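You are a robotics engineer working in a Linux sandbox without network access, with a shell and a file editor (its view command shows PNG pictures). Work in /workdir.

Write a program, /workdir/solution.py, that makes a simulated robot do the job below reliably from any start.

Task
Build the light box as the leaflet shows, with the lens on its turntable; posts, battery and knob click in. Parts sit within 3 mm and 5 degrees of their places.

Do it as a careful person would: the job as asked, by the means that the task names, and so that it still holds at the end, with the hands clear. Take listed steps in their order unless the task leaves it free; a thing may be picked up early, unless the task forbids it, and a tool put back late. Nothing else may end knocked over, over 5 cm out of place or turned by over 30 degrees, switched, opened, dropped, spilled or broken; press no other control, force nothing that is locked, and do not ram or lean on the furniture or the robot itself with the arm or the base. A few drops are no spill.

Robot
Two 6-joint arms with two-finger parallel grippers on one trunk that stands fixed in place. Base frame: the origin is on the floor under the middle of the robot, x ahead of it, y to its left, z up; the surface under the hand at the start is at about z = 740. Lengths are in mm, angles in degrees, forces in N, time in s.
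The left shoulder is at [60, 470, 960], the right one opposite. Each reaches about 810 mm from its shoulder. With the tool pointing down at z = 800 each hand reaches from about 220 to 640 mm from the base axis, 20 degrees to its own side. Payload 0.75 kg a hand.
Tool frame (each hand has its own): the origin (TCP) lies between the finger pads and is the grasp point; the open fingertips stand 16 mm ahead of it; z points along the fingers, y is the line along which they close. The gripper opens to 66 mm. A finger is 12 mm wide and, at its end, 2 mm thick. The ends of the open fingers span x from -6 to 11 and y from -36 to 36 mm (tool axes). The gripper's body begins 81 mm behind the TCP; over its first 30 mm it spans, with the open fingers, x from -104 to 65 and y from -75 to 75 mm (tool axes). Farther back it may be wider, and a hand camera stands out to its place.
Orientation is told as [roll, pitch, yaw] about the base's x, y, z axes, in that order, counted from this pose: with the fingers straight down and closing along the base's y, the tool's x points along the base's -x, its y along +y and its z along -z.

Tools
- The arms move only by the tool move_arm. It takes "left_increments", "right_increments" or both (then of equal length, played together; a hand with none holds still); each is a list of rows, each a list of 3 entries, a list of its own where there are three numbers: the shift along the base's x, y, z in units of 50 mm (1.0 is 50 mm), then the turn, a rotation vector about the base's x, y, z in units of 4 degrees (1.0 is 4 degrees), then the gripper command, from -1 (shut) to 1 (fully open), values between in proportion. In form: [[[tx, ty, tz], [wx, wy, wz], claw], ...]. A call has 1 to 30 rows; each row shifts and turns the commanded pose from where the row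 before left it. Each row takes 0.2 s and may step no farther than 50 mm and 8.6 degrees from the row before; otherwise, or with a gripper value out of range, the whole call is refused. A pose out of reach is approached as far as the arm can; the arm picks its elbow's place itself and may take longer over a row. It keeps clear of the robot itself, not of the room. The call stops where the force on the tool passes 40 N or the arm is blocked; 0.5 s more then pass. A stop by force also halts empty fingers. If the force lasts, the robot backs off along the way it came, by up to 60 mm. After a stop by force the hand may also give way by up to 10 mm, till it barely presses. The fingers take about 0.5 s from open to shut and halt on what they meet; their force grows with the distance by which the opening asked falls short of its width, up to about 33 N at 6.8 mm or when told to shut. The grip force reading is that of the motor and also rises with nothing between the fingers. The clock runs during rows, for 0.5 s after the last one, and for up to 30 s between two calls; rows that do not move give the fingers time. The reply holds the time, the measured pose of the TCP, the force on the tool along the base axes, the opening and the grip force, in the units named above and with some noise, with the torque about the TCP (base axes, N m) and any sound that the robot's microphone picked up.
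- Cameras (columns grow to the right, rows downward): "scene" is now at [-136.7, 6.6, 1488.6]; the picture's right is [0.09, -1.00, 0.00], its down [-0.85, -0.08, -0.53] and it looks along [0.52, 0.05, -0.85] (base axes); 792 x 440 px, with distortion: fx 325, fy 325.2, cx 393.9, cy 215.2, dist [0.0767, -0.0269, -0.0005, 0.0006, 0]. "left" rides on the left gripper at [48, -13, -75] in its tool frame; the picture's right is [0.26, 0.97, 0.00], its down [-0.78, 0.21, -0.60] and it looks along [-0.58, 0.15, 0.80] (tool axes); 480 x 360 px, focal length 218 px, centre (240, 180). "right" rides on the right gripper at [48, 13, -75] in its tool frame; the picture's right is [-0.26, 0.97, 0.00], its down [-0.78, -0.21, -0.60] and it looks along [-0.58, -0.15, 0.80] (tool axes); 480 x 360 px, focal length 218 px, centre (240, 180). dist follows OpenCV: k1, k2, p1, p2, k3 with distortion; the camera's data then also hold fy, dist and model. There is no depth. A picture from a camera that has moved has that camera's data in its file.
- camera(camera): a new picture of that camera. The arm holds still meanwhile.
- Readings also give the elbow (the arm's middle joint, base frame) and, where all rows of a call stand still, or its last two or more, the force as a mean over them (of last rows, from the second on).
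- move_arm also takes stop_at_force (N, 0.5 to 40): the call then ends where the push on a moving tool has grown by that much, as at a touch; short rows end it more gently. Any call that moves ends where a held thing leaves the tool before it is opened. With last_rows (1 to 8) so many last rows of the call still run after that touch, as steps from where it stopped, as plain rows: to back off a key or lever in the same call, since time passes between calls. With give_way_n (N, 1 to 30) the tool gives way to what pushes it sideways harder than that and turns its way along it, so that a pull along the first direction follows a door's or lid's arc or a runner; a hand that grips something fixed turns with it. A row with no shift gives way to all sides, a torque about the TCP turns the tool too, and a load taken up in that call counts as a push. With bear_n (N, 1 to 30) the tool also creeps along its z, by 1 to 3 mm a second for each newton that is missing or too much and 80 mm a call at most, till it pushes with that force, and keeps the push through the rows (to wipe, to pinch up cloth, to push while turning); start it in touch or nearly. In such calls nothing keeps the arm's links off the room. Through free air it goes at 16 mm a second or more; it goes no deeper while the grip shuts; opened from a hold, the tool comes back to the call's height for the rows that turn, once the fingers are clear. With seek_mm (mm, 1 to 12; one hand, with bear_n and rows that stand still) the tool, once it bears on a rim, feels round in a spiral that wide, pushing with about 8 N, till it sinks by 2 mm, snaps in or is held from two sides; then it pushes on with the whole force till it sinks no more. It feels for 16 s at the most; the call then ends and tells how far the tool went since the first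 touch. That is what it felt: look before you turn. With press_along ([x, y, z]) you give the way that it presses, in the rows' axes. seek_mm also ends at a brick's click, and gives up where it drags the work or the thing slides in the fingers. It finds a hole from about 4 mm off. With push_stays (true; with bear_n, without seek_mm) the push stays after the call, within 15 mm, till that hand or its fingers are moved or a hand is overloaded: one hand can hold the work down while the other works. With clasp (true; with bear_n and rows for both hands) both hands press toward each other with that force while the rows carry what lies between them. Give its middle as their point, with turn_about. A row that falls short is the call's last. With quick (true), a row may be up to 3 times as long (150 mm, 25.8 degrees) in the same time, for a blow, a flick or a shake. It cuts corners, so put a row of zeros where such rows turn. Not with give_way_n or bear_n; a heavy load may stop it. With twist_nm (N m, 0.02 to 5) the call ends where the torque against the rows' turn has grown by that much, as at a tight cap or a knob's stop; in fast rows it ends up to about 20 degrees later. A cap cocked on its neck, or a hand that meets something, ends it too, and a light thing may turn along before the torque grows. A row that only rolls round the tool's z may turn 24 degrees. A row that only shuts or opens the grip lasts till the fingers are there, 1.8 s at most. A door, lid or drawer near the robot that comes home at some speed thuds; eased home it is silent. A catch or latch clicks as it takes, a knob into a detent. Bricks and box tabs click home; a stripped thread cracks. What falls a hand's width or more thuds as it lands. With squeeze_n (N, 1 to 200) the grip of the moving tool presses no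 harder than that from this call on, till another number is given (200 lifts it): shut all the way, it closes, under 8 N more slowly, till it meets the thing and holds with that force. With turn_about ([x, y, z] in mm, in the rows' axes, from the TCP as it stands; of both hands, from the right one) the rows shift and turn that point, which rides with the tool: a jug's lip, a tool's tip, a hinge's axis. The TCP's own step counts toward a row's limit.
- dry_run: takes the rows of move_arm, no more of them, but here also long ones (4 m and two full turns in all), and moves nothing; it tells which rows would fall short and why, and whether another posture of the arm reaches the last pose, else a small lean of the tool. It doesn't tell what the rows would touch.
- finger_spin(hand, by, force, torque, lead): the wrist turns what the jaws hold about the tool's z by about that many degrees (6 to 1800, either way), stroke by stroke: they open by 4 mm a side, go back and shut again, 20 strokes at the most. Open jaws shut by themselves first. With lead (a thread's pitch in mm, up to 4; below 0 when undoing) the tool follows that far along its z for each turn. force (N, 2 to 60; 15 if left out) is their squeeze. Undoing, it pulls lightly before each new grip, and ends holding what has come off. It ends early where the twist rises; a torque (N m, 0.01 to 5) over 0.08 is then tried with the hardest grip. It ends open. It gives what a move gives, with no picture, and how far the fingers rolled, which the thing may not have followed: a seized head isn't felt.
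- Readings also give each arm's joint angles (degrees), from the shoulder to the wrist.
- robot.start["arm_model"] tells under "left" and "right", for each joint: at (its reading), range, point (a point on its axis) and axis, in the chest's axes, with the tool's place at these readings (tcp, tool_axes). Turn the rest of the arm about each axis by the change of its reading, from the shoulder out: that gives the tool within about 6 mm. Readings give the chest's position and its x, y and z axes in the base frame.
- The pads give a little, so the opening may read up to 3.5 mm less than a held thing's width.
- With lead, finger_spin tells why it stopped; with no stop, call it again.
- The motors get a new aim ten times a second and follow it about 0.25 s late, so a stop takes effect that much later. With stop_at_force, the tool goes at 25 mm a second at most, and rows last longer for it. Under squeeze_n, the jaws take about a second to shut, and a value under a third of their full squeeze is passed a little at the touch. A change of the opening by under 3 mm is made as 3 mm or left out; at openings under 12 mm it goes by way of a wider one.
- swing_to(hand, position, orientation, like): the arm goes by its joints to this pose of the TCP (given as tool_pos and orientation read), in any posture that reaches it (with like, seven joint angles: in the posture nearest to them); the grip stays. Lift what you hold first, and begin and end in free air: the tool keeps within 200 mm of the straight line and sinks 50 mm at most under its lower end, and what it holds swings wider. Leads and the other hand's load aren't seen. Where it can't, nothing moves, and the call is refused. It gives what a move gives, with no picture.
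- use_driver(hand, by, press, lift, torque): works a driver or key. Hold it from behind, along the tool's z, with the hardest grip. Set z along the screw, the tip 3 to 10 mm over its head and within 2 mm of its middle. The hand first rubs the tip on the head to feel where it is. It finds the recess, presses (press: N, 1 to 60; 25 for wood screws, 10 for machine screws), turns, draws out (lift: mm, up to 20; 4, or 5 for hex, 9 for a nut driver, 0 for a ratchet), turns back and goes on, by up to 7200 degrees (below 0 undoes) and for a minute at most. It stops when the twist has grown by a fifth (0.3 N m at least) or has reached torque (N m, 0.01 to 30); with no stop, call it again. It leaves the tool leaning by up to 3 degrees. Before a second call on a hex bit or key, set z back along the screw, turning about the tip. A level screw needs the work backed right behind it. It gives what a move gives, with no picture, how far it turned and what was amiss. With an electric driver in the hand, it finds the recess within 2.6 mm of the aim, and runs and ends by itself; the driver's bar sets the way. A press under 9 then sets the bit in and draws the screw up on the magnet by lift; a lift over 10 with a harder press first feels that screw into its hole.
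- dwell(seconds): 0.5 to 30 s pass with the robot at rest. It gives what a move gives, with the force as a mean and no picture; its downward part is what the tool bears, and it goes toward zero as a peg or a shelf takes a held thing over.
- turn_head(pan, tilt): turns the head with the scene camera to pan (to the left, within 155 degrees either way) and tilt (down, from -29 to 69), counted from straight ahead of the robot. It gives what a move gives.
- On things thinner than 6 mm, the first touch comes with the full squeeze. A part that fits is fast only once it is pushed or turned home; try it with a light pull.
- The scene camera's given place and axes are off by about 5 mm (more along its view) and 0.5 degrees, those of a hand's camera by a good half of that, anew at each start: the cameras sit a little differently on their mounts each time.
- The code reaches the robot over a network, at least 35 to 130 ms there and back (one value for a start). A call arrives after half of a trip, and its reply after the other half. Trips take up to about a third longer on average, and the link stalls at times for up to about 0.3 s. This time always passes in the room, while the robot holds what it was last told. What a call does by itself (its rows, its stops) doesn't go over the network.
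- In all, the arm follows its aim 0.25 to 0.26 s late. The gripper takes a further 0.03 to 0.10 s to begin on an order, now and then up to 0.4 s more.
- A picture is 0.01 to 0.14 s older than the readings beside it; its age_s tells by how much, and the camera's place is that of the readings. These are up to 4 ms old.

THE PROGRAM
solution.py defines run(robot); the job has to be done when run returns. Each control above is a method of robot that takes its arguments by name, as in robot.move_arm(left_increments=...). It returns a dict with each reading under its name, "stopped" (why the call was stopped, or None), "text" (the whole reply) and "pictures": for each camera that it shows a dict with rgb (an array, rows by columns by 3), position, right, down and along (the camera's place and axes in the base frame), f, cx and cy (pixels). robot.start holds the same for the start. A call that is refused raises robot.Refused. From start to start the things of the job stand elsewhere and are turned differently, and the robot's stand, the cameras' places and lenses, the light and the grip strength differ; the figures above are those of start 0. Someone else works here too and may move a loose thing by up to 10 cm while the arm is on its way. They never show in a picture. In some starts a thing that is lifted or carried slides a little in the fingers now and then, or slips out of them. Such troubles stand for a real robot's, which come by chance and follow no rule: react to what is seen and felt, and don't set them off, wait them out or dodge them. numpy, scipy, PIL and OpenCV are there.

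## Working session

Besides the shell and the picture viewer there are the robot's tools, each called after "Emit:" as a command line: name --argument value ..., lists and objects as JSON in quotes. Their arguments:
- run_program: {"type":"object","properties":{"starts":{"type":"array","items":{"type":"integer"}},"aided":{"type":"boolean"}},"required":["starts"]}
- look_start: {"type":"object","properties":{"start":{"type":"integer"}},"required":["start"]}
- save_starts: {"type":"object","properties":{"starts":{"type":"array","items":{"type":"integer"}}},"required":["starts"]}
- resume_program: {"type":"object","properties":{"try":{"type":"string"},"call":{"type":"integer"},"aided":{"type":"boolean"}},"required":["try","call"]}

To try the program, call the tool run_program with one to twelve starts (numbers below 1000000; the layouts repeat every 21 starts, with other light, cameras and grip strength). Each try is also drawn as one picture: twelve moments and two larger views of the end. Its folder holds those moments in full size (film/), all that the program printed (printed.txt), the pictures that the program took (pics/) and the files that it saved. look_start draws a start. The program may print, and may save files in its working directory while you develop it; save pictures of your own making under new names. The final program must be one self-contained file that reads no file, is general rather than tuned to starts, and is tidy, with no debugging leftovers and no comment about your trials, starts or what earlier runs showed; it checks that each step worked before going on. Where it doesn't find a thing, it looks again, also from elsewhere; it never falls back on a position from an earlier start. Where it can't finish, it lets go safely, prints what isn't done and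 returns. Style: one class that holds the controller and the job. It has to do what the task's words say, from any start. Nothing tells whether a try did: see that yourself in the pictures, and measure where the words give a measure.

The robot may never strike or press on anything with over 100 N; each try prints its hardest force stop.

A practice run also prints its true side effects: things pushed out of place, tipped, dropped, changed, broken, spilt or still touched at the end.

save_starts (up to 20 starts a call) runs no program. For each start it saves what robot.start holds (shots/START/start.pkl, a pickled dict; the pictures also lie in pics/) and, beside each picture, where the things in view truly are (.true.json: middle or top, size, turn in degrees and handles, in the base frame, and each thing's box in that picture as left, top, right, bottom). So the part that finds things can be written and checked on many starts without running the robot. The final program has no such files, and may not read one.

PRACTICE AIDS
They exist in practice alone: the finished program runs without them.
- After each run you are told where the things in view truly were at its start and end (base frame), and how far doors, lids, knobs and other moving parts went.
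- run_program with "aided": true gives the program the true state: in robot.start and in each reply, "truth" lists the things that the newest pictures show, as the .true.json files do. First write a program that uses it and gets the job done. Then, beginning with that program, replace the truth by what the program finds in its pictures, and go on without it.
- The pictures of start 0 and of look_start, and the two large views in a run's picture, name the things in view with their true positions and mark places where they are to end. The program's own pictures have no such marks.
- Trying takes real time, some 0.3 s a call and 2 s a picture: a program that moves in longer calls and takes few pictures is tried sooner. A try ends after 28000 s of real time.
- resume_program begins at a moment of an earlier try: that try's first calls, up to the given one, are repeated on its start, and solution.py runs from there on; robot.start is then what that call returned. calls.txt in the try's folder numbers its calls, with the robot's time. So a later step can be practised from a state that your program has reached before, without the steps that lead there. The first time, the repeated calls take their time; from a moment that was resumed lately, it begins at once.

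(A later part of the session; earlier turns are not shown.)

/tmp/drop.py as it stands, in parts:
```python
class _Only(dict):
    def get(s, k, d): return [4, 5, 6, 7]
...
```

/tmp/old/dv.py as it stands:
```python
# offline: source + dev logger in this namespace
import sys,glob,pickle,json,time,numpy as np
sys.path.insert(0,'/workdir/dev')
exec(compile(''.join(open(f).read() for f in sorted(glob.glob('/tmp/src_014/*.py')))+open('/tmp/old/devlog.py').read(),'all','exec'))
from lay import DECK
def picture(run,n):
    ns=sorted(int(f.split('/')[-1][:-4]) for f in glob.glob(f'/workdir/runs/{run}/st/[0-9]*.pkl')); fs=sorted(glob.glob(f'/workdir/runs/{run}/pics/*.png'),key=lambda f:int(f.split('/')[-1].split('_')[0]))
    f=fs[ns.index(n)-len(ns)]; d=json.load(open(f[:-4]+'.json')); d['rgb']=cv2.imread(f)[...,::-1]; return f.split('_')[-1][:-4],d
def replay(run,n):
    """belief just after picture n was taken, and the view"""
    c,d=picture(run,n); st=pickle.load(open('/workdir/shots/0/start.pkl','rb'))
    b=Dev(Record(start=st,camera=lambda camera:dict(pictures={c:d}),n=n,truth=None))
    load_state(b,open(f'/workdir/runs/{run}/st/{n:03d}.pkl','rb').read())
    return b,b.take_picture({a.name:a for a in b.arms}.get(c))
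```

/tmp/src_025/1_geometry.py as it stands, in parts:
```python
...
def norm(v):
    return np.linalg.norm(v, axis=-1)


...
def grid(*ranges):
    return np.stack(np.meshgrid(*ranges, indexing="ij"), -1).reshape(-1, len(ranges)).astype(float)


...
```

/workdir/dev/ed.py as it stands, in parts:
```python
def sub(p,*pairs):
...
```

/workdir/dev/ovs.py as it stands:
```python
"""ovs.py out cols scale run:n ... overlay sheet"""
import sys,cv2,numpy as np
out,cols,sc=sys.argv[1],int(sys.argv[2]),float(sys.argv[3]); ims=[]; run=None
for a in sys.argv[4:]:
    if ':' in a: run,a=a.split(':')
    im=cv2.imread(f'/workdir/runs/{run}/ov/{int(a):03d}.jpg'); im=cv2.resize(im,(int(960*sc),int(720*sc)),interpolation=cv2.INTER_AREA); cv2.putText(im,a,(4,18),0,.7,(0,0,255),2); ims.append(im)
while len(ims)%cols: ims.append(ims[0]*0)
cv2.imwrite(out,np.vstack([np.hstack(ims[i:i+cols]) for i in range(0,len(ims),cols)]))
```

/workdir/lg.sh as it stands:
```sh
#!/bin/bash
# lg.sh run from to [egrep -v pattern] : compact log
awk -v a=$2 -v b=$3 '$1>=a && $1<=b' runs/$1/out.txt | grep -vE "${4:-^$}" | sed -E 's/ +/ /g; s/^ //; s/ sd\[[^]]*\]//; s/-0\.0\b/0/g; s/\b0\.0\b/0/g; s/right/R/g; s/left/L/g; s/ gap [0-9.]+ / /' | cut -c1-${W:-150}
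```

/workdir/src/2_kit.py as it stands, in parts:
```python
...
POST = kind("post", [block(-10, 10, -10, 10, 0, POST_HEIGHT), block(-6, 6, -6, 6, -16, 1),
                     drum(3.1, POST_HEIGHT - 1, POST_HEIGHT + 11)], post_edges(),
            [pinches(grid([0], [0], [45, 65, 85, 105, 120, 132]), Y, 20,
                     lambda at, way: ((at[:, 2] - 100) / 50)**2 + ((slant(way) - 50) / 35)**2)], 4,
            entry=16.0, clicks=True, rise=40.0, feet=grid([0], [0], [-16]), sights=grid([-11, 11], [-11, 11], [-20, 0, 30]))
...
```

```bash
cd /workdir; python3 dev/ovs.py /tmp/o.jpg 3 0.7 026_start12:175 177 179 184 189 191 193; W=170 ./lg.sh 026_start12 120 195 | cut -c1-170 | head -120
```

```text
120 225 fit R deck n40 met1.00 chi1 [-0.1 -1.0 0.1 -0.1 0 -0.1] 
120 225 fit R post n108 met0.83 chi1 [0.5 -0.1 -0.1 0.2 -0.3 -0.1] err[0.7 0.3 2.2] t6
121 226 gap L 36.0 -> 36.0
121 226 way L [40 26 64 47 85 99] None
121 226 ## TROUBLE no free way for the L arm
121 226 > recover
121 226 ===== 5 post deck [447.4 -109.3 769.3 0 0 0.9]
121 226 > change_grip R
121 226 > hand_over R cost2.7 pad[0 0 65] way[-0.00 -0.79 -0.61]
121 226 way R [55 3 85 3 62 -6] 3
123 234 fit R deck n67 met1.00 chi0 [0.2 0.1 0.1 0 0 0] 
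123 234 fit R post n110 met0.85 chi2 [1.0 1.9 -0.2 0.6 -0.5 0.2] err[1.5 2.0 1.7] t5
123 234 way L [46 36 49 46 82 106] 5
127 251 fit L deck n79 met0.92 chi1 [0.3 0.1 0.2 0 0 -0.1] 
127 251 fit L post n91 met0.80 chi7 [0.1 -2.7 0.9 -0.2 0.3 0] err[0.7 0.2 2.3] t5
128 253 slide L [345.0 -43.2 1048.1] short [1.2 -1.0 -0.7] F [-4 6 -1] 
129 254 steer L err [1.8 -0.8 -0.6] F [-3 3 -0] 
130 255 steer L err [-1.0 0.2 1.0] F [1 -1 2] 
131 256 gap L 0 -> 19.3
133 258 gap R 36.0 -> 36.4
134 260 slide R [314.4 -97.5 1126.5] short [1.6 1.9 -6.5] F [0 1 -3] 
135 260 fit L deck n31 met0.97 chi0 [0 -0.1 0 0 0 0] 
135 260 fit L post n62 met0.77 chi1 [0 0.3 0.4 0.1 0.1 -0.5] err[0.6 -0.2 3.2] t5
135 260 > insert L
135 260 way L [57 59 45 -55 56 -98] 3
138 272 fit L post n61 met0.92 chi0 [-0.2 -0.1 -0.3 -0.2 0.2 0.2] err[0.1 0 2.0] t0
138 272 uncertainty 1.25
138 272 way R [11 46 46 36 84 -122] 2
140 277 gap R 66.0 -> 66.0
141 277 fit R deck n108 met0.92 chi2 [0 0.3 1.4 0 0.1 0.1] 
141 277 fit R post n172 met0.83 chi0 [-0.1 0.2 0.3 -0.1 0 0] err[0.8 0.4 2.8] t0
141 277 uncertainty 0.80
141 277 way R [16 35 106 90 60 -67] 3
143 284 fit R deck n54 met0.93 chi0 [0.1 0.2 0.2 0.1 0 0] 
143 284 fit R post n93 met0.95 chi1 [0.4 0 0.2 -0.1 0 -0.1] err[0.5 -0.2 3.4] t0
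143 284 uncertainty 0.55
144 285 slide L [532.9 -13.1 866.5] short [0.8 -0.3 -0.7] F [-5 9 0] feet[94.0 95.1 13.7]
145 285 fit R deck n54 met1.00 chi0 [0 0 -0.1 0 0 0] 
145 285 fit R post n93 met0.96 chi0 [0.2 -0.1 0 0 0 -0.1] err[0.3 0.9 2.7] t0
146 286 steer L err [-0.6 0.7 -0.4] F [-4 8 0] feet[94.5 95.7 8.6]
147 288 steer L err [-0.2 0.1 0.9] F [-4 7 1] feet[94.8 95.1 -0.6]
148 288 steer L err [0.2 0.3 1.0] F [-5 7 1] feet[95.2 95.3 -5.6]
149 290 steer L err [0.4 -0.1 1.4] F [-5 8 1] feet[95.4 94.9 -10.2]
150 290 steer L err [0.3 0.1 3.0] F [-5 8 2] feet[95.3 95.1 -14.0]
151 292 bear 14 feet[95.8 94.8 -14.5] F [2 -6 16] gap 19.3
152 293 !! snap
152 293 bear 22 feet[96.1 95.5 -15.6] F [-2 3 24] gap 19.3
154 295 gap L 36.0 -> 36.2
155 297 slide L [497.1 -14.7 865.6] short [-0.6 1.5 -5.1] F [5 -10 -3] 
155 297 ===== 6 post deck [447.8 -109.1 769.7 0 0 0.8]
155 297 > pick cost1.6 pad[0 -0 105] way[0.00 0.71 -0.71]
155 297 way L PARK 4
158 308 gap R 36.0 -> 36.0
158 308 way R [59 45 60 35 40 -52] 4
160 313 fit R post n101 met0.75 chi1 [0.9 0.5 0.2 -0.3 0.1 0.3] err[0.7 0.5 2.1] t0
161 315 slide R [339.0 146.8 902.8] short [-1.2 1.7 0.4] F [-5 -8 -0] 
162 316 steer R err [0.5 1.0 0.7] F [-4 -6 1] 
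163 317 steer R err [-0.1 -0.9 0] F [-5 -10 1] 
164 318 gap R 0 -> 19.2
165 320 slide R [338.6 170.8 918.7] short [1.3 0.4 -2.5] F [2 4 -4] feet[-107.7 284.9 21.6]
166 320 fit R post n62 met0.70 chi1 [0.3 -2.0 0 -1.1 -0.2 0.4] err[0.4 -1.3 1.2] t0
167 322 slide R [341.2 158.2 920.6] short [-1.2 -0.7 1.8] F [6 9 -3] feet[-107.1 288.9 20.8]
167 322 DROP [3.5 -10.9 0]
168 323 gap R 26 -> 26.2
169 324 gap R 0 -> 0
169 324 > recover
169 324 > abandon R
171 326 gap R 36.0 -> 36.0
172 328 slide R [344.3 123.0 948.5] short [-0.6 0.9 -10.1] F [5 8 -2] 
172 328 ===== 6 post deck [447.8 -109.1 769.8 0 0 0.8]
172 328 > examine post
172 328 way R [56 45 60 31 52 -52] 2
174 331 gap R 66.0 -> 66.0
175 331 fit R post n122 met0.35 REJECT chi6 [-1.8 3.9 5.1 -1.1 2.0 -3.0] err[0 -60.0 2.0] t0
175 331 way R [79 60 39 -41 59 115] 3
177 338 fit R deck n21 met0.90 chi0 [0 -0.1 0.1 0 0 0] 
177 338 fit R post n114 met0.36 REJECT chi5 [-2.5 -2.6 -2.6 0.7 3.4 0.1] err[0 -60.0 2.0] t0
177 338 way R [75 53 47 -28 55 15] 2
179 343 fit R post n178 met0.17 REJECT chi5 [-2.8 -0.5 -0.8 -2.1 -3.8 -0.2] err[0 -60.0 2.0] t0
179 343 > search post
179 343 way R [79 56 43 -31 72 -11] 2
181 346 detect post 0.00 
181 346 way L [24 1 148 85 36 -46] 2
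183 351 gap L 66.0 -> 66.0
184 351 fit L deck n109 met0.85 chi1 [-1.3 -0.8 0.8 -0.1 0 -0.2] 
184 351 detect post 0.00 
184 351 way R [56 48 59 20 46 -127] 2
186 356 detect post 0.00 
186 356 way R [60 60 32 12 57 79] 4
189 366 fit R deck n16 met1.00 chi0 [-0.2 0 -0.1 0 0 0] 
189 366 detect post 0.00 
189 366 way R [35 48 59 46 68 27] 4
191 370 fit R deck n77 met0.96 chi1 [-0.9 -0.6 -0.3 0 0.1 0] 
191 370 detect post 0.14 [-19.9 125.3 -13.0] axis[1.00 -0.01 0.02]
191 370 way R [31 29 112 67 63 -26] 3
193 376 fit R deck n70 met1.00 chi0 [-0.1 0.2 0.3 0.1 0 -0.1] 
193 376 detect post 0.11 [-96.1 149.3 -1.1] axis[0.08 0.98 -0.18]
193 376 way L [29 7 113 7 27 92] 4
195 384 detect post 0.00 
195 384 way L [43 9 100 -8 29 131] 3
```

View /tmp/o.jpg

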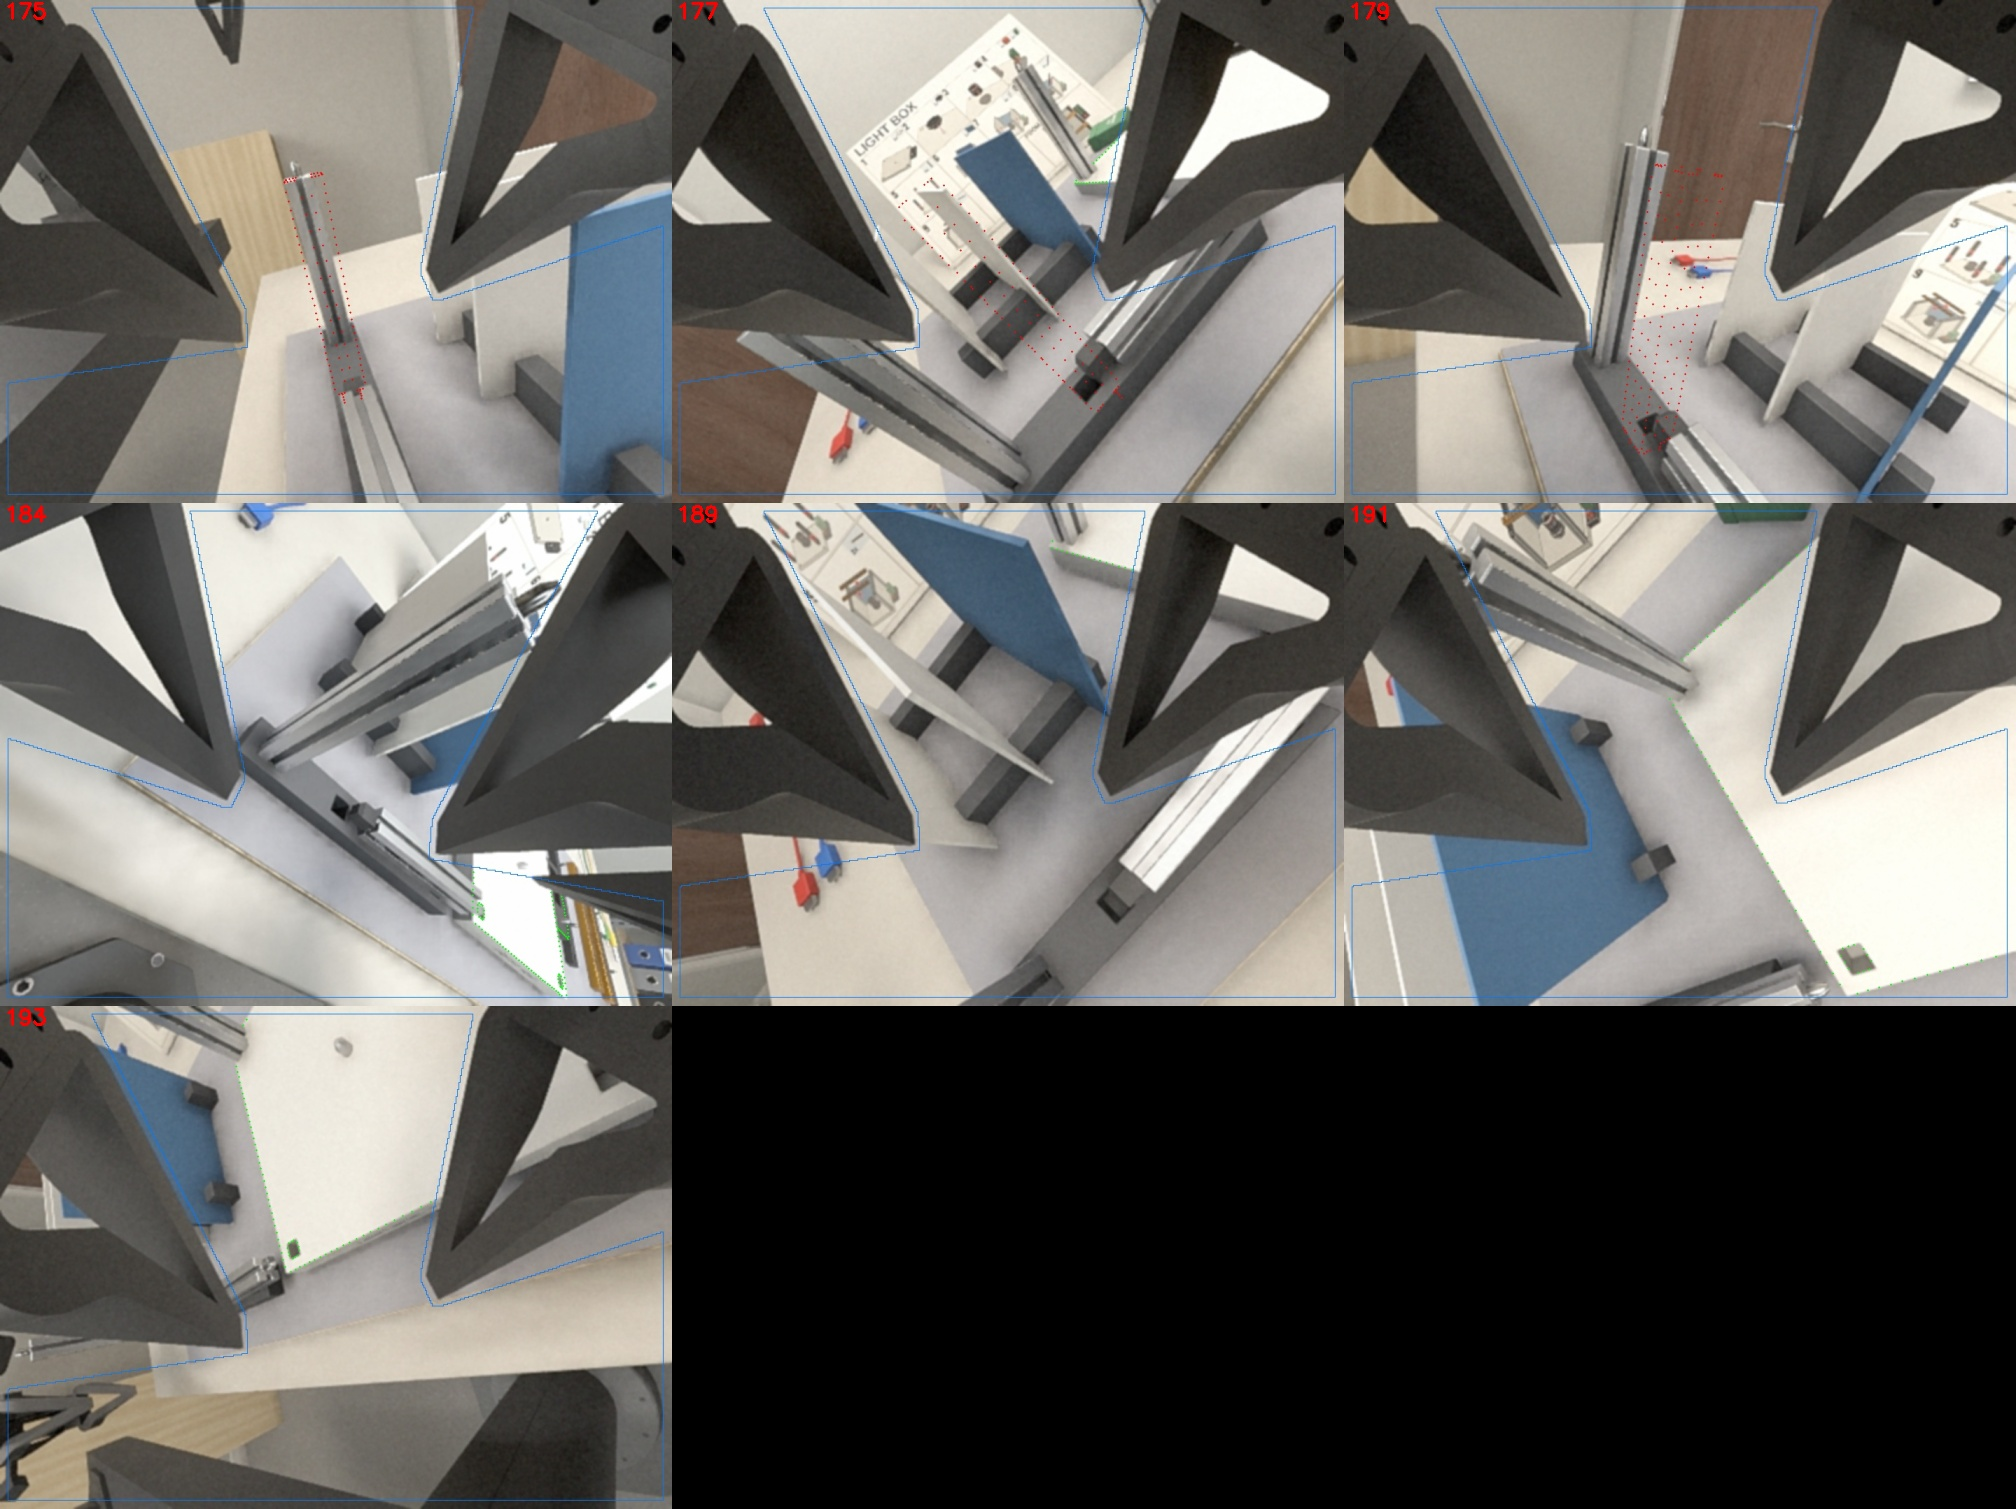

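```bash
cd /workdir; cat /tmp/dp.py; cat /tmp/a.txt /tmp/b.txt | cut -c1-200; ls runs/026_start12 runs/026_start12/st | head -40
```

```text
import sys; sys.path.insert(0,'/workdir/dev')
from dv import *
run=sys.argv[1]
for n in map(int,sys.argv[2:]):
    try: b,view=replay(run,n)
    except Exception as e: continue
    if not view.arm: continue
    b.mask_fingers(view); b.fit(view,b.deck,0.55)
    for p in b.loose(POST):
        if not p.sure: b.forget(p)
    c=b.world(view.camera); c=inv(b.board.T)@c; ray=c[:3,:3]@unit([0,-.2,1]); at=c[:3,3]-ray*(c[2,3]+10)/ray[2]
    t=time.time(); print(n,'looks at',fm(at,0),'from',fm(c[:3,3],0),end=' ')
    T,m=b.detect_post(view,WORK_AREA[norm(WORK_AREA-at[:2])<220])
    if m>0.3:
        p=b.new_part(POST,T,FIXED); b.doubt(p,TOPPLED,frame(POST.middle))
        b.fit(view,p,0.55); print('    ->',fm(put(p.T,[POST.middle])),fm(p.T[:3,2],2),'%.1fs'%(time.time()-t))
        cv2.imwrite(f'/tmp/dp{n}.jpg',overlay(view))
11 t735 calls364 pics138 cpu38 |0 1r |1~~ 0r |2 3r |3 8S 4r |4 1r |5 1l |6 1l |7 1l |8 8Hr |9 7Hr |10 1l |11 7r |12 2r |13 3r |14 2r  The light box is built.
runs/026_start12:
calls.txt
film
film.png
moves.pkl
out.txt
ov
pics
printed.txt
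solution.py
st

runs/026_start12/st:
004.pkl
005.pkl
008.pkl
010.pkl
013.pkl
016.pkl
019.pkl
022.pkl
025.pkl
031.pkl
041.pkl
044.pkl
050.pkl
052.pkl
054.pkl
056.pkl
058.pkl
072.pkl
078.pkl
083.pkl
085.pkl
087.pkl
089.pkl
091.pkl
098.pkl
099.pkl
101.pkl
```

```bash
cd /workdir/dev; python3 - <<'E'
from ed import sub
sub(4,(("        best, most = None, 0.0\n        for _ in range(5):\n            if darkness.max() < 0.12:","            for yaw in np.arange(0, 360, 2):\n                poses = self.fallen"),
'''        places = list(self.released[POST.name] + grid(*[[-16, 0, 16]] * 2)) if POST.name in self.released else []
        for _ in range(5):
            if darkness.max() > 0.12:
                places.append(spots[darkness.argmax()])
                darkness[norm(spots - places[-1]) < 20] = 0
        best, most = None, 0.0
        for foot in places:
            choices = []
'''))
E
sed -n '/def detect_post/,$p' ../src/4_belief.py; cat ed.py; sed -n 1,60p dv.py
```

```text
    def detect_post(self, view, spots):
        """The pose of a fallen post near some spots. Its foot shows as a dark patch, round which its edges are tried."""
        to_camera = inv(self.world(view.camera)) @ self.board.T
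        spots = WORK_AREA[(norm(WORK_AREA - spots.mean(0)) < 220) & (WORK_AREA[:, 0] < 200)]
        shade = np.dstack([np.log(view.image.mean(2) + 20), self.unexplained(view)])
        feet = to_camera @ frame(np.c_[spots, self.ground(spots) + 10])
        inner, outer = (sample(shade, project(view, put(feet, circle(radius, 0)[::2, :3]))) for radius in (4, 15))
        darkness = (np.percentile(outer[..., 0], 25, axis=1) - inner[..., 0].max(1)) * (inner[..., 1].min(1) > 0.99)
        view.layers, carry = np.dstack([view.image, 0 * view.free]), adjoint(frame(POST.middle)) * TOPPLED
        places = list(self.released[POST.name] + grid(*[[-16, 0, 16]] * 2)) if POST.name in self.released else []
        for _ in range(5):
            if darkness.max() > 0.12:
                places.append(spots[darkness.argmax()])
                darkness[norm(spots - places[-1]) < 20] = 0
        best, most = None, 0.0
        for foot in places:
            choices = []
            for yaw in np.arange(0, 360, 2):
                poses = self.fallen(foot + put(spin(Z, yaw), grid(np.arange(69, 88, 3), np.arange(-8, 9, 2), [0]))[:, :2], yaw)
                T = to_camera @ poses[len(poses) // 2]
                edges = POST.edges[facing(inv(T)[:3, 3], POST.edges)[0]]
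                merit = agreement(view, to_camera @ poses, edges, *marks(view, T, edges, None)[1:], 1)
                choices.append(Record(cost=-merit.max(), T=poses[merit.argmax()]))
            T = best_of(choices).T
            match = self.match(view, POST, to_camera @ T, carry @ carry.T)
            if match.count > 60 and match.met - 0.35 > most:
                best, most = T @ twist(match.step), match.met - 0.35
        return best, most
def sub(p,*pairs):
    p='/workdir/src/'+[f for f in __import__('os').listdir('/workdir/src') if f.startswith(str(p))][0] if isinstance(p,int) else p
    s=open(p).read()
    for a,b in pairs:
        if isinstance(a,tuple):
            assert s.count(a[0])==1,(p,a,s.count(a[0])); i=s.index(a[0]); j=s.index(a[1],i+1) if a[1] else len(s); s=s[:i]+b+s[j:]
        else:
            assert s.count(a)==1,(p,a,s.count(a)); s=s.replace(a,b)
    open(p,'w').write(s)
# offline: source + dev logger in this namespace
import sys,glob,pickle,json,time,numpy as np
sys.path.insert(0,'/workdir/dev')
exec(compile(''.join(open(f).read() for f in sorted(glob.glob('/workdir/src/*.py')))+open('/workdir/dev/devlog.py').read(),'all','exec'))
from lay import DECK
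def picture(run,n):
    ns=sorted(int(f.split('/')[-1][:-4]) for f in glob.glob(f'/workdir/runs/{run}/st/[0-9]*.pkl')); fs=sorted(glob.glob(f'/workdir/runs/{run}/pics/*.png'),key=lambda f:int(f.split('/')[-1].split('_')[0]))
    fs=fs[3:] if len(fs)>len(ns) and '000_' in fs[0] else fs; f=fs[ns.index(n)]; d=json.load(open(f[:-4]+'.json')); d['rgb']=cv2.imread(f)[...,::-1]; return f.split('_')[-1][:-4],d
def replay(run,n):
    """belief just after picture n was taken, and the view"""
    c,d=picture(run,n); st=pickle.load(open('/workdir/shots/0/start.pkl','rb'))
    b=Dev(Record(start=st,camera=lambda camera:dict(pictures={c:d}),n=n,truth=None))
    load_state(b,open(f'/workdir/runs/{run}/st/{n:03d}.pkl','rb').read())
    return b,b.take_picture({a.name:a for a in b.arms}.get(c))
def state(run,name):
    st=pickle.load(open('/workdir/shots/0/start.pkl','rb'))
    b=Dev(Record(start=st,n=0,truth=None)); load_state(b,open(glob.glob(f'/workdir/runs/{run}/st/{name}*.pkl')[-1],'rb').read()); return b
```

```bash
cd /workdir; OMP_NUM_THREADS=1 python3 /tmp/dp.py 026_start12 177 181 184 186 189 191 193 195 197 199 2>&1 | cut -c1-200
```

```text
fit right deck n21 met0.90 chi0 [-0.0 -0.1 0.1 -0.0 -0.0 -0.0] sd[1.14 0.77 0.62 0.16 0.15 0.26] 
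177 looks at [23 286 -10] from [-231 289 139] detect post 0.07 [-6.7 265.4 13.0] axis[0.89 -0.13 0.43]
181 looks at [-102 279 -10] from [-215 171 147] detect post 0.48 [-99.1 195.9 2.8] axis[0.04 -1.00 -0.00]
fit right post n115 met0.83 chi0 [1.0 0.8 -0.7 -0.4 0.4 0.5] sd[1.67 1.30 0.97 1.12 1.39 0.71] 
    -> [-98.0 196.7 1.5] [0.04 -1.00 -0.01] 16.4s
fit left deck n109 met0.84 chi1 [-1.3 -0.8 0.8 -0.1 -0.0 -0.2] sd[0.33 0.91 0.41 0.08 0.15 0.14] 
184 looks at [-107 282 -10] from [-214 391 147] detect post 0.54 [-99.7 192.1 4.0] axis[0.03 -1.00 0.01]
fit left post n172 met0.87 chi0 [1.5 1.1 1.5 0.2 -0.2 -0.1] sd[1.32 0.98 1.27 0.27 0.37 0.69] 
    -> [-98.8 190.7 2.8] [0.03 -1.00 0.01] 16.5s
186 looks at [-103 284 -10] from [-27 143 151] detect post 0.00 
fit right deck n16 met1.00 chi0 [-0.2 0.0 -0.1 0.0 0.0 -0.0] sd[1.22 0.60 0.88 0.17 0.17 0.20] 
189 looks at [-21 298 -10] from [-116 246 179] detect post 0.00 
fit right deck n77 met0.96 chi1 [-0.9 -0.6 -0.3 -0.0 0.1 -0.0] sd[0.25 0.14 0.24 0.16 0.16 0.10] 
191 looks at [20 153 -10] from [-9 44 189] detect post 0.00 
fit right deck n70 met0.99 chi0 [-0.1 0.2 0.3 0.1 -0.0 -0.1] sd[0.22 0.59 0.53 0.16 0.12 0.12] 
193 looks at [-153 80 -10] from [-153 -77 147] detect post 0.51 [-101.7 193.1 6.7] axis[0.01 -1.00 0.03]
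fit right post n74 met0.88 chi0 [1.4 0.6 -0.6 0.2 -0.4 0.0] sd[3.40 1.44 2.03 0.66 1.40 1.03] 
    -> [-101.3 193.7 5.8] [0.01 -1.00 0.03] 13.1s
195 looks at [121 360 -10] from [-17 324 235] detect post 0.00 
fit left deck n44 met1.00 chi0 [0.1 -0.1 -0.2 0.0 0.0 0.1] sd[0.33 0.26 0.67 0.14 0.14 0.12] 
197 looks at [158 219 -10] from [-27 221 310] detect post 0.43 [-104.0 194.1 3.6] axis[0.03 -1.00 0.01]
fit left post n87 met0.78 chi1 [3.2 -0.5 0.7 -0.1 -0.4 0.1] sd[4.14 0.74 0.92 0.44 2.65 0.57] 
    -> [-104.5 193.4 1.1] [0.04 -1.00 0.01] 20.2s
fit right deck n109 met0.89 chi3 [0.1 -0.3 1.1 0.1 -0.2 0.0] sd[0.41 0.28 0.36 0.13 0.09 0.11] 
199 looks at [-169 -47 -10] from [-207 -190 139] detect post 0.51 [-93.9 383.5 1.3] axis[0.21 0.94 -0.27]
fit right post n34 met0.71 chi1 [4.0 0.5 -0.5 0.9 -2.7 -2.6] sd[0.57 0.49 3.97 1.62 1.44 3.24] 
    -> [-93.6 382.7 0.9] [0.22 0.95 -0.23] 16.2s
```

```bash
cd /workdir/dev; python3 - <<'E'
from ed import sub
sub(4,("""        places = list(self.released[POST.name] + grid(*[[-16, 0, 16]] * 2)) if POST.name in self.released else []
""","""        places = self.released.get(POST.name, np.inf) + grid(*[[-16, 0, 16]] * 2)
        places = list(places[norm(places - spots.mean(0)) < 200])
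"""),
('''"""The pose of a fallen post near some spots. Its foot shows as a dark patch, round which its edges are tried."""''',
'''"""The pose of a fallen post near some spots. Its edges are tried round dark patches, which may be its foot, and round
        where it was let go."""'''))
E
cd ..; OMP_NUM_THREADS=1 python3 /tmp/dp.py 026_start12 184 199 2>&1 | cut -c1-200; cat /tmp/a.txt /tmp/b.txt | cut -c1-200
```

```text
fit left deck n109 met0.84 chi1 [-1.3 -0.8 0.8 -0.1 -0.0 -0.2] sd[0.33 0.91 0.41 0.08 0.15 0.14] 
184 looks at [-107 282 -10] from [-214 391 147] detect post 0.54 [-99.7 192.1 4.0] axis[0.03 -1.00 0.01]
fit left post n172 met0.87 chi0 [1.5 1.1 1.5 0.2 -0.2 -0.1] sd[1.32 0.98 1.27 0.27 0.37 0.69] 
    -> [-98.8 190.7 2.8] [0.03 -1.00 0.01] 15.4s
fit right deck n109 met0.89 chi3 [0.1 -0.3 1.1 0.1 -0.2 0.0] sd[0.41 0.28 0.36 0.13 0.09 0.11] 
199 looks at [-169 -47 -10] from [-207 -190 139] detect post 0.00 
0 t793 calls378 pics140 cpu48 |0 1r |1 0r |2 2r |3 R 1*l 8S 4r |4 1r |5 1l |6 1l |7 1l |8 6l18 |9 7Hr |10 1l |11 7r |12 2r |13 3r |14 2r  The light box is built.
1 t872 calls412 pics151 cpu79 |0 1l |1~~ 0r |2 R 1**l 8S 2r |3 8S 4r |4 1r |5 1l |6 1l |7 1l |8 8l18 |9 7Hr |10 1l |11 8r |12 2r |13 5r |14 2r  The light box is built.
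2 t962 calls457 pics166 cpu70 |0 1r |1~~ 0r |2 R 1***l 7S 2r |3 R 0*r 8S 4r |4 1r |5 1l |6 1l |7 1l |8 10Hr |9 7Hr |10 1l |11 7r |12 2r |13 3r |14 2r  The light box is built.
11 t735 calls364 pics138 cpu38 |0 1r |1~~ 0r |2 3r |3 8S 4r |4 1r |5 1l |6 1l |7 1l |8 8Hr |9 7Hr |10 1l |11 7r |12 2r |13 3r |14 2r  The light box is built.
12 t696 calls344 pics130 cpu48 |0 0r |1 0r |2 2r |3 3r |4 1r |5 1r |6 1r |7 1l |8 8Hr |9 7Hr |10 2l |11 3r |12 4r |13 2r |14 2r  The light box is built.
13 t939 calls445 pics162 cpu77 |0 1r |1~~ 0r |2 R 1***l 4r |3 R 1*l 8S 4r |4 1r |5 1l |6 1l |7 1l |8 8Hr |9 7Hr |10 1l |11 7r |12 2r |13 3r |14 2r  The light box is built.
```

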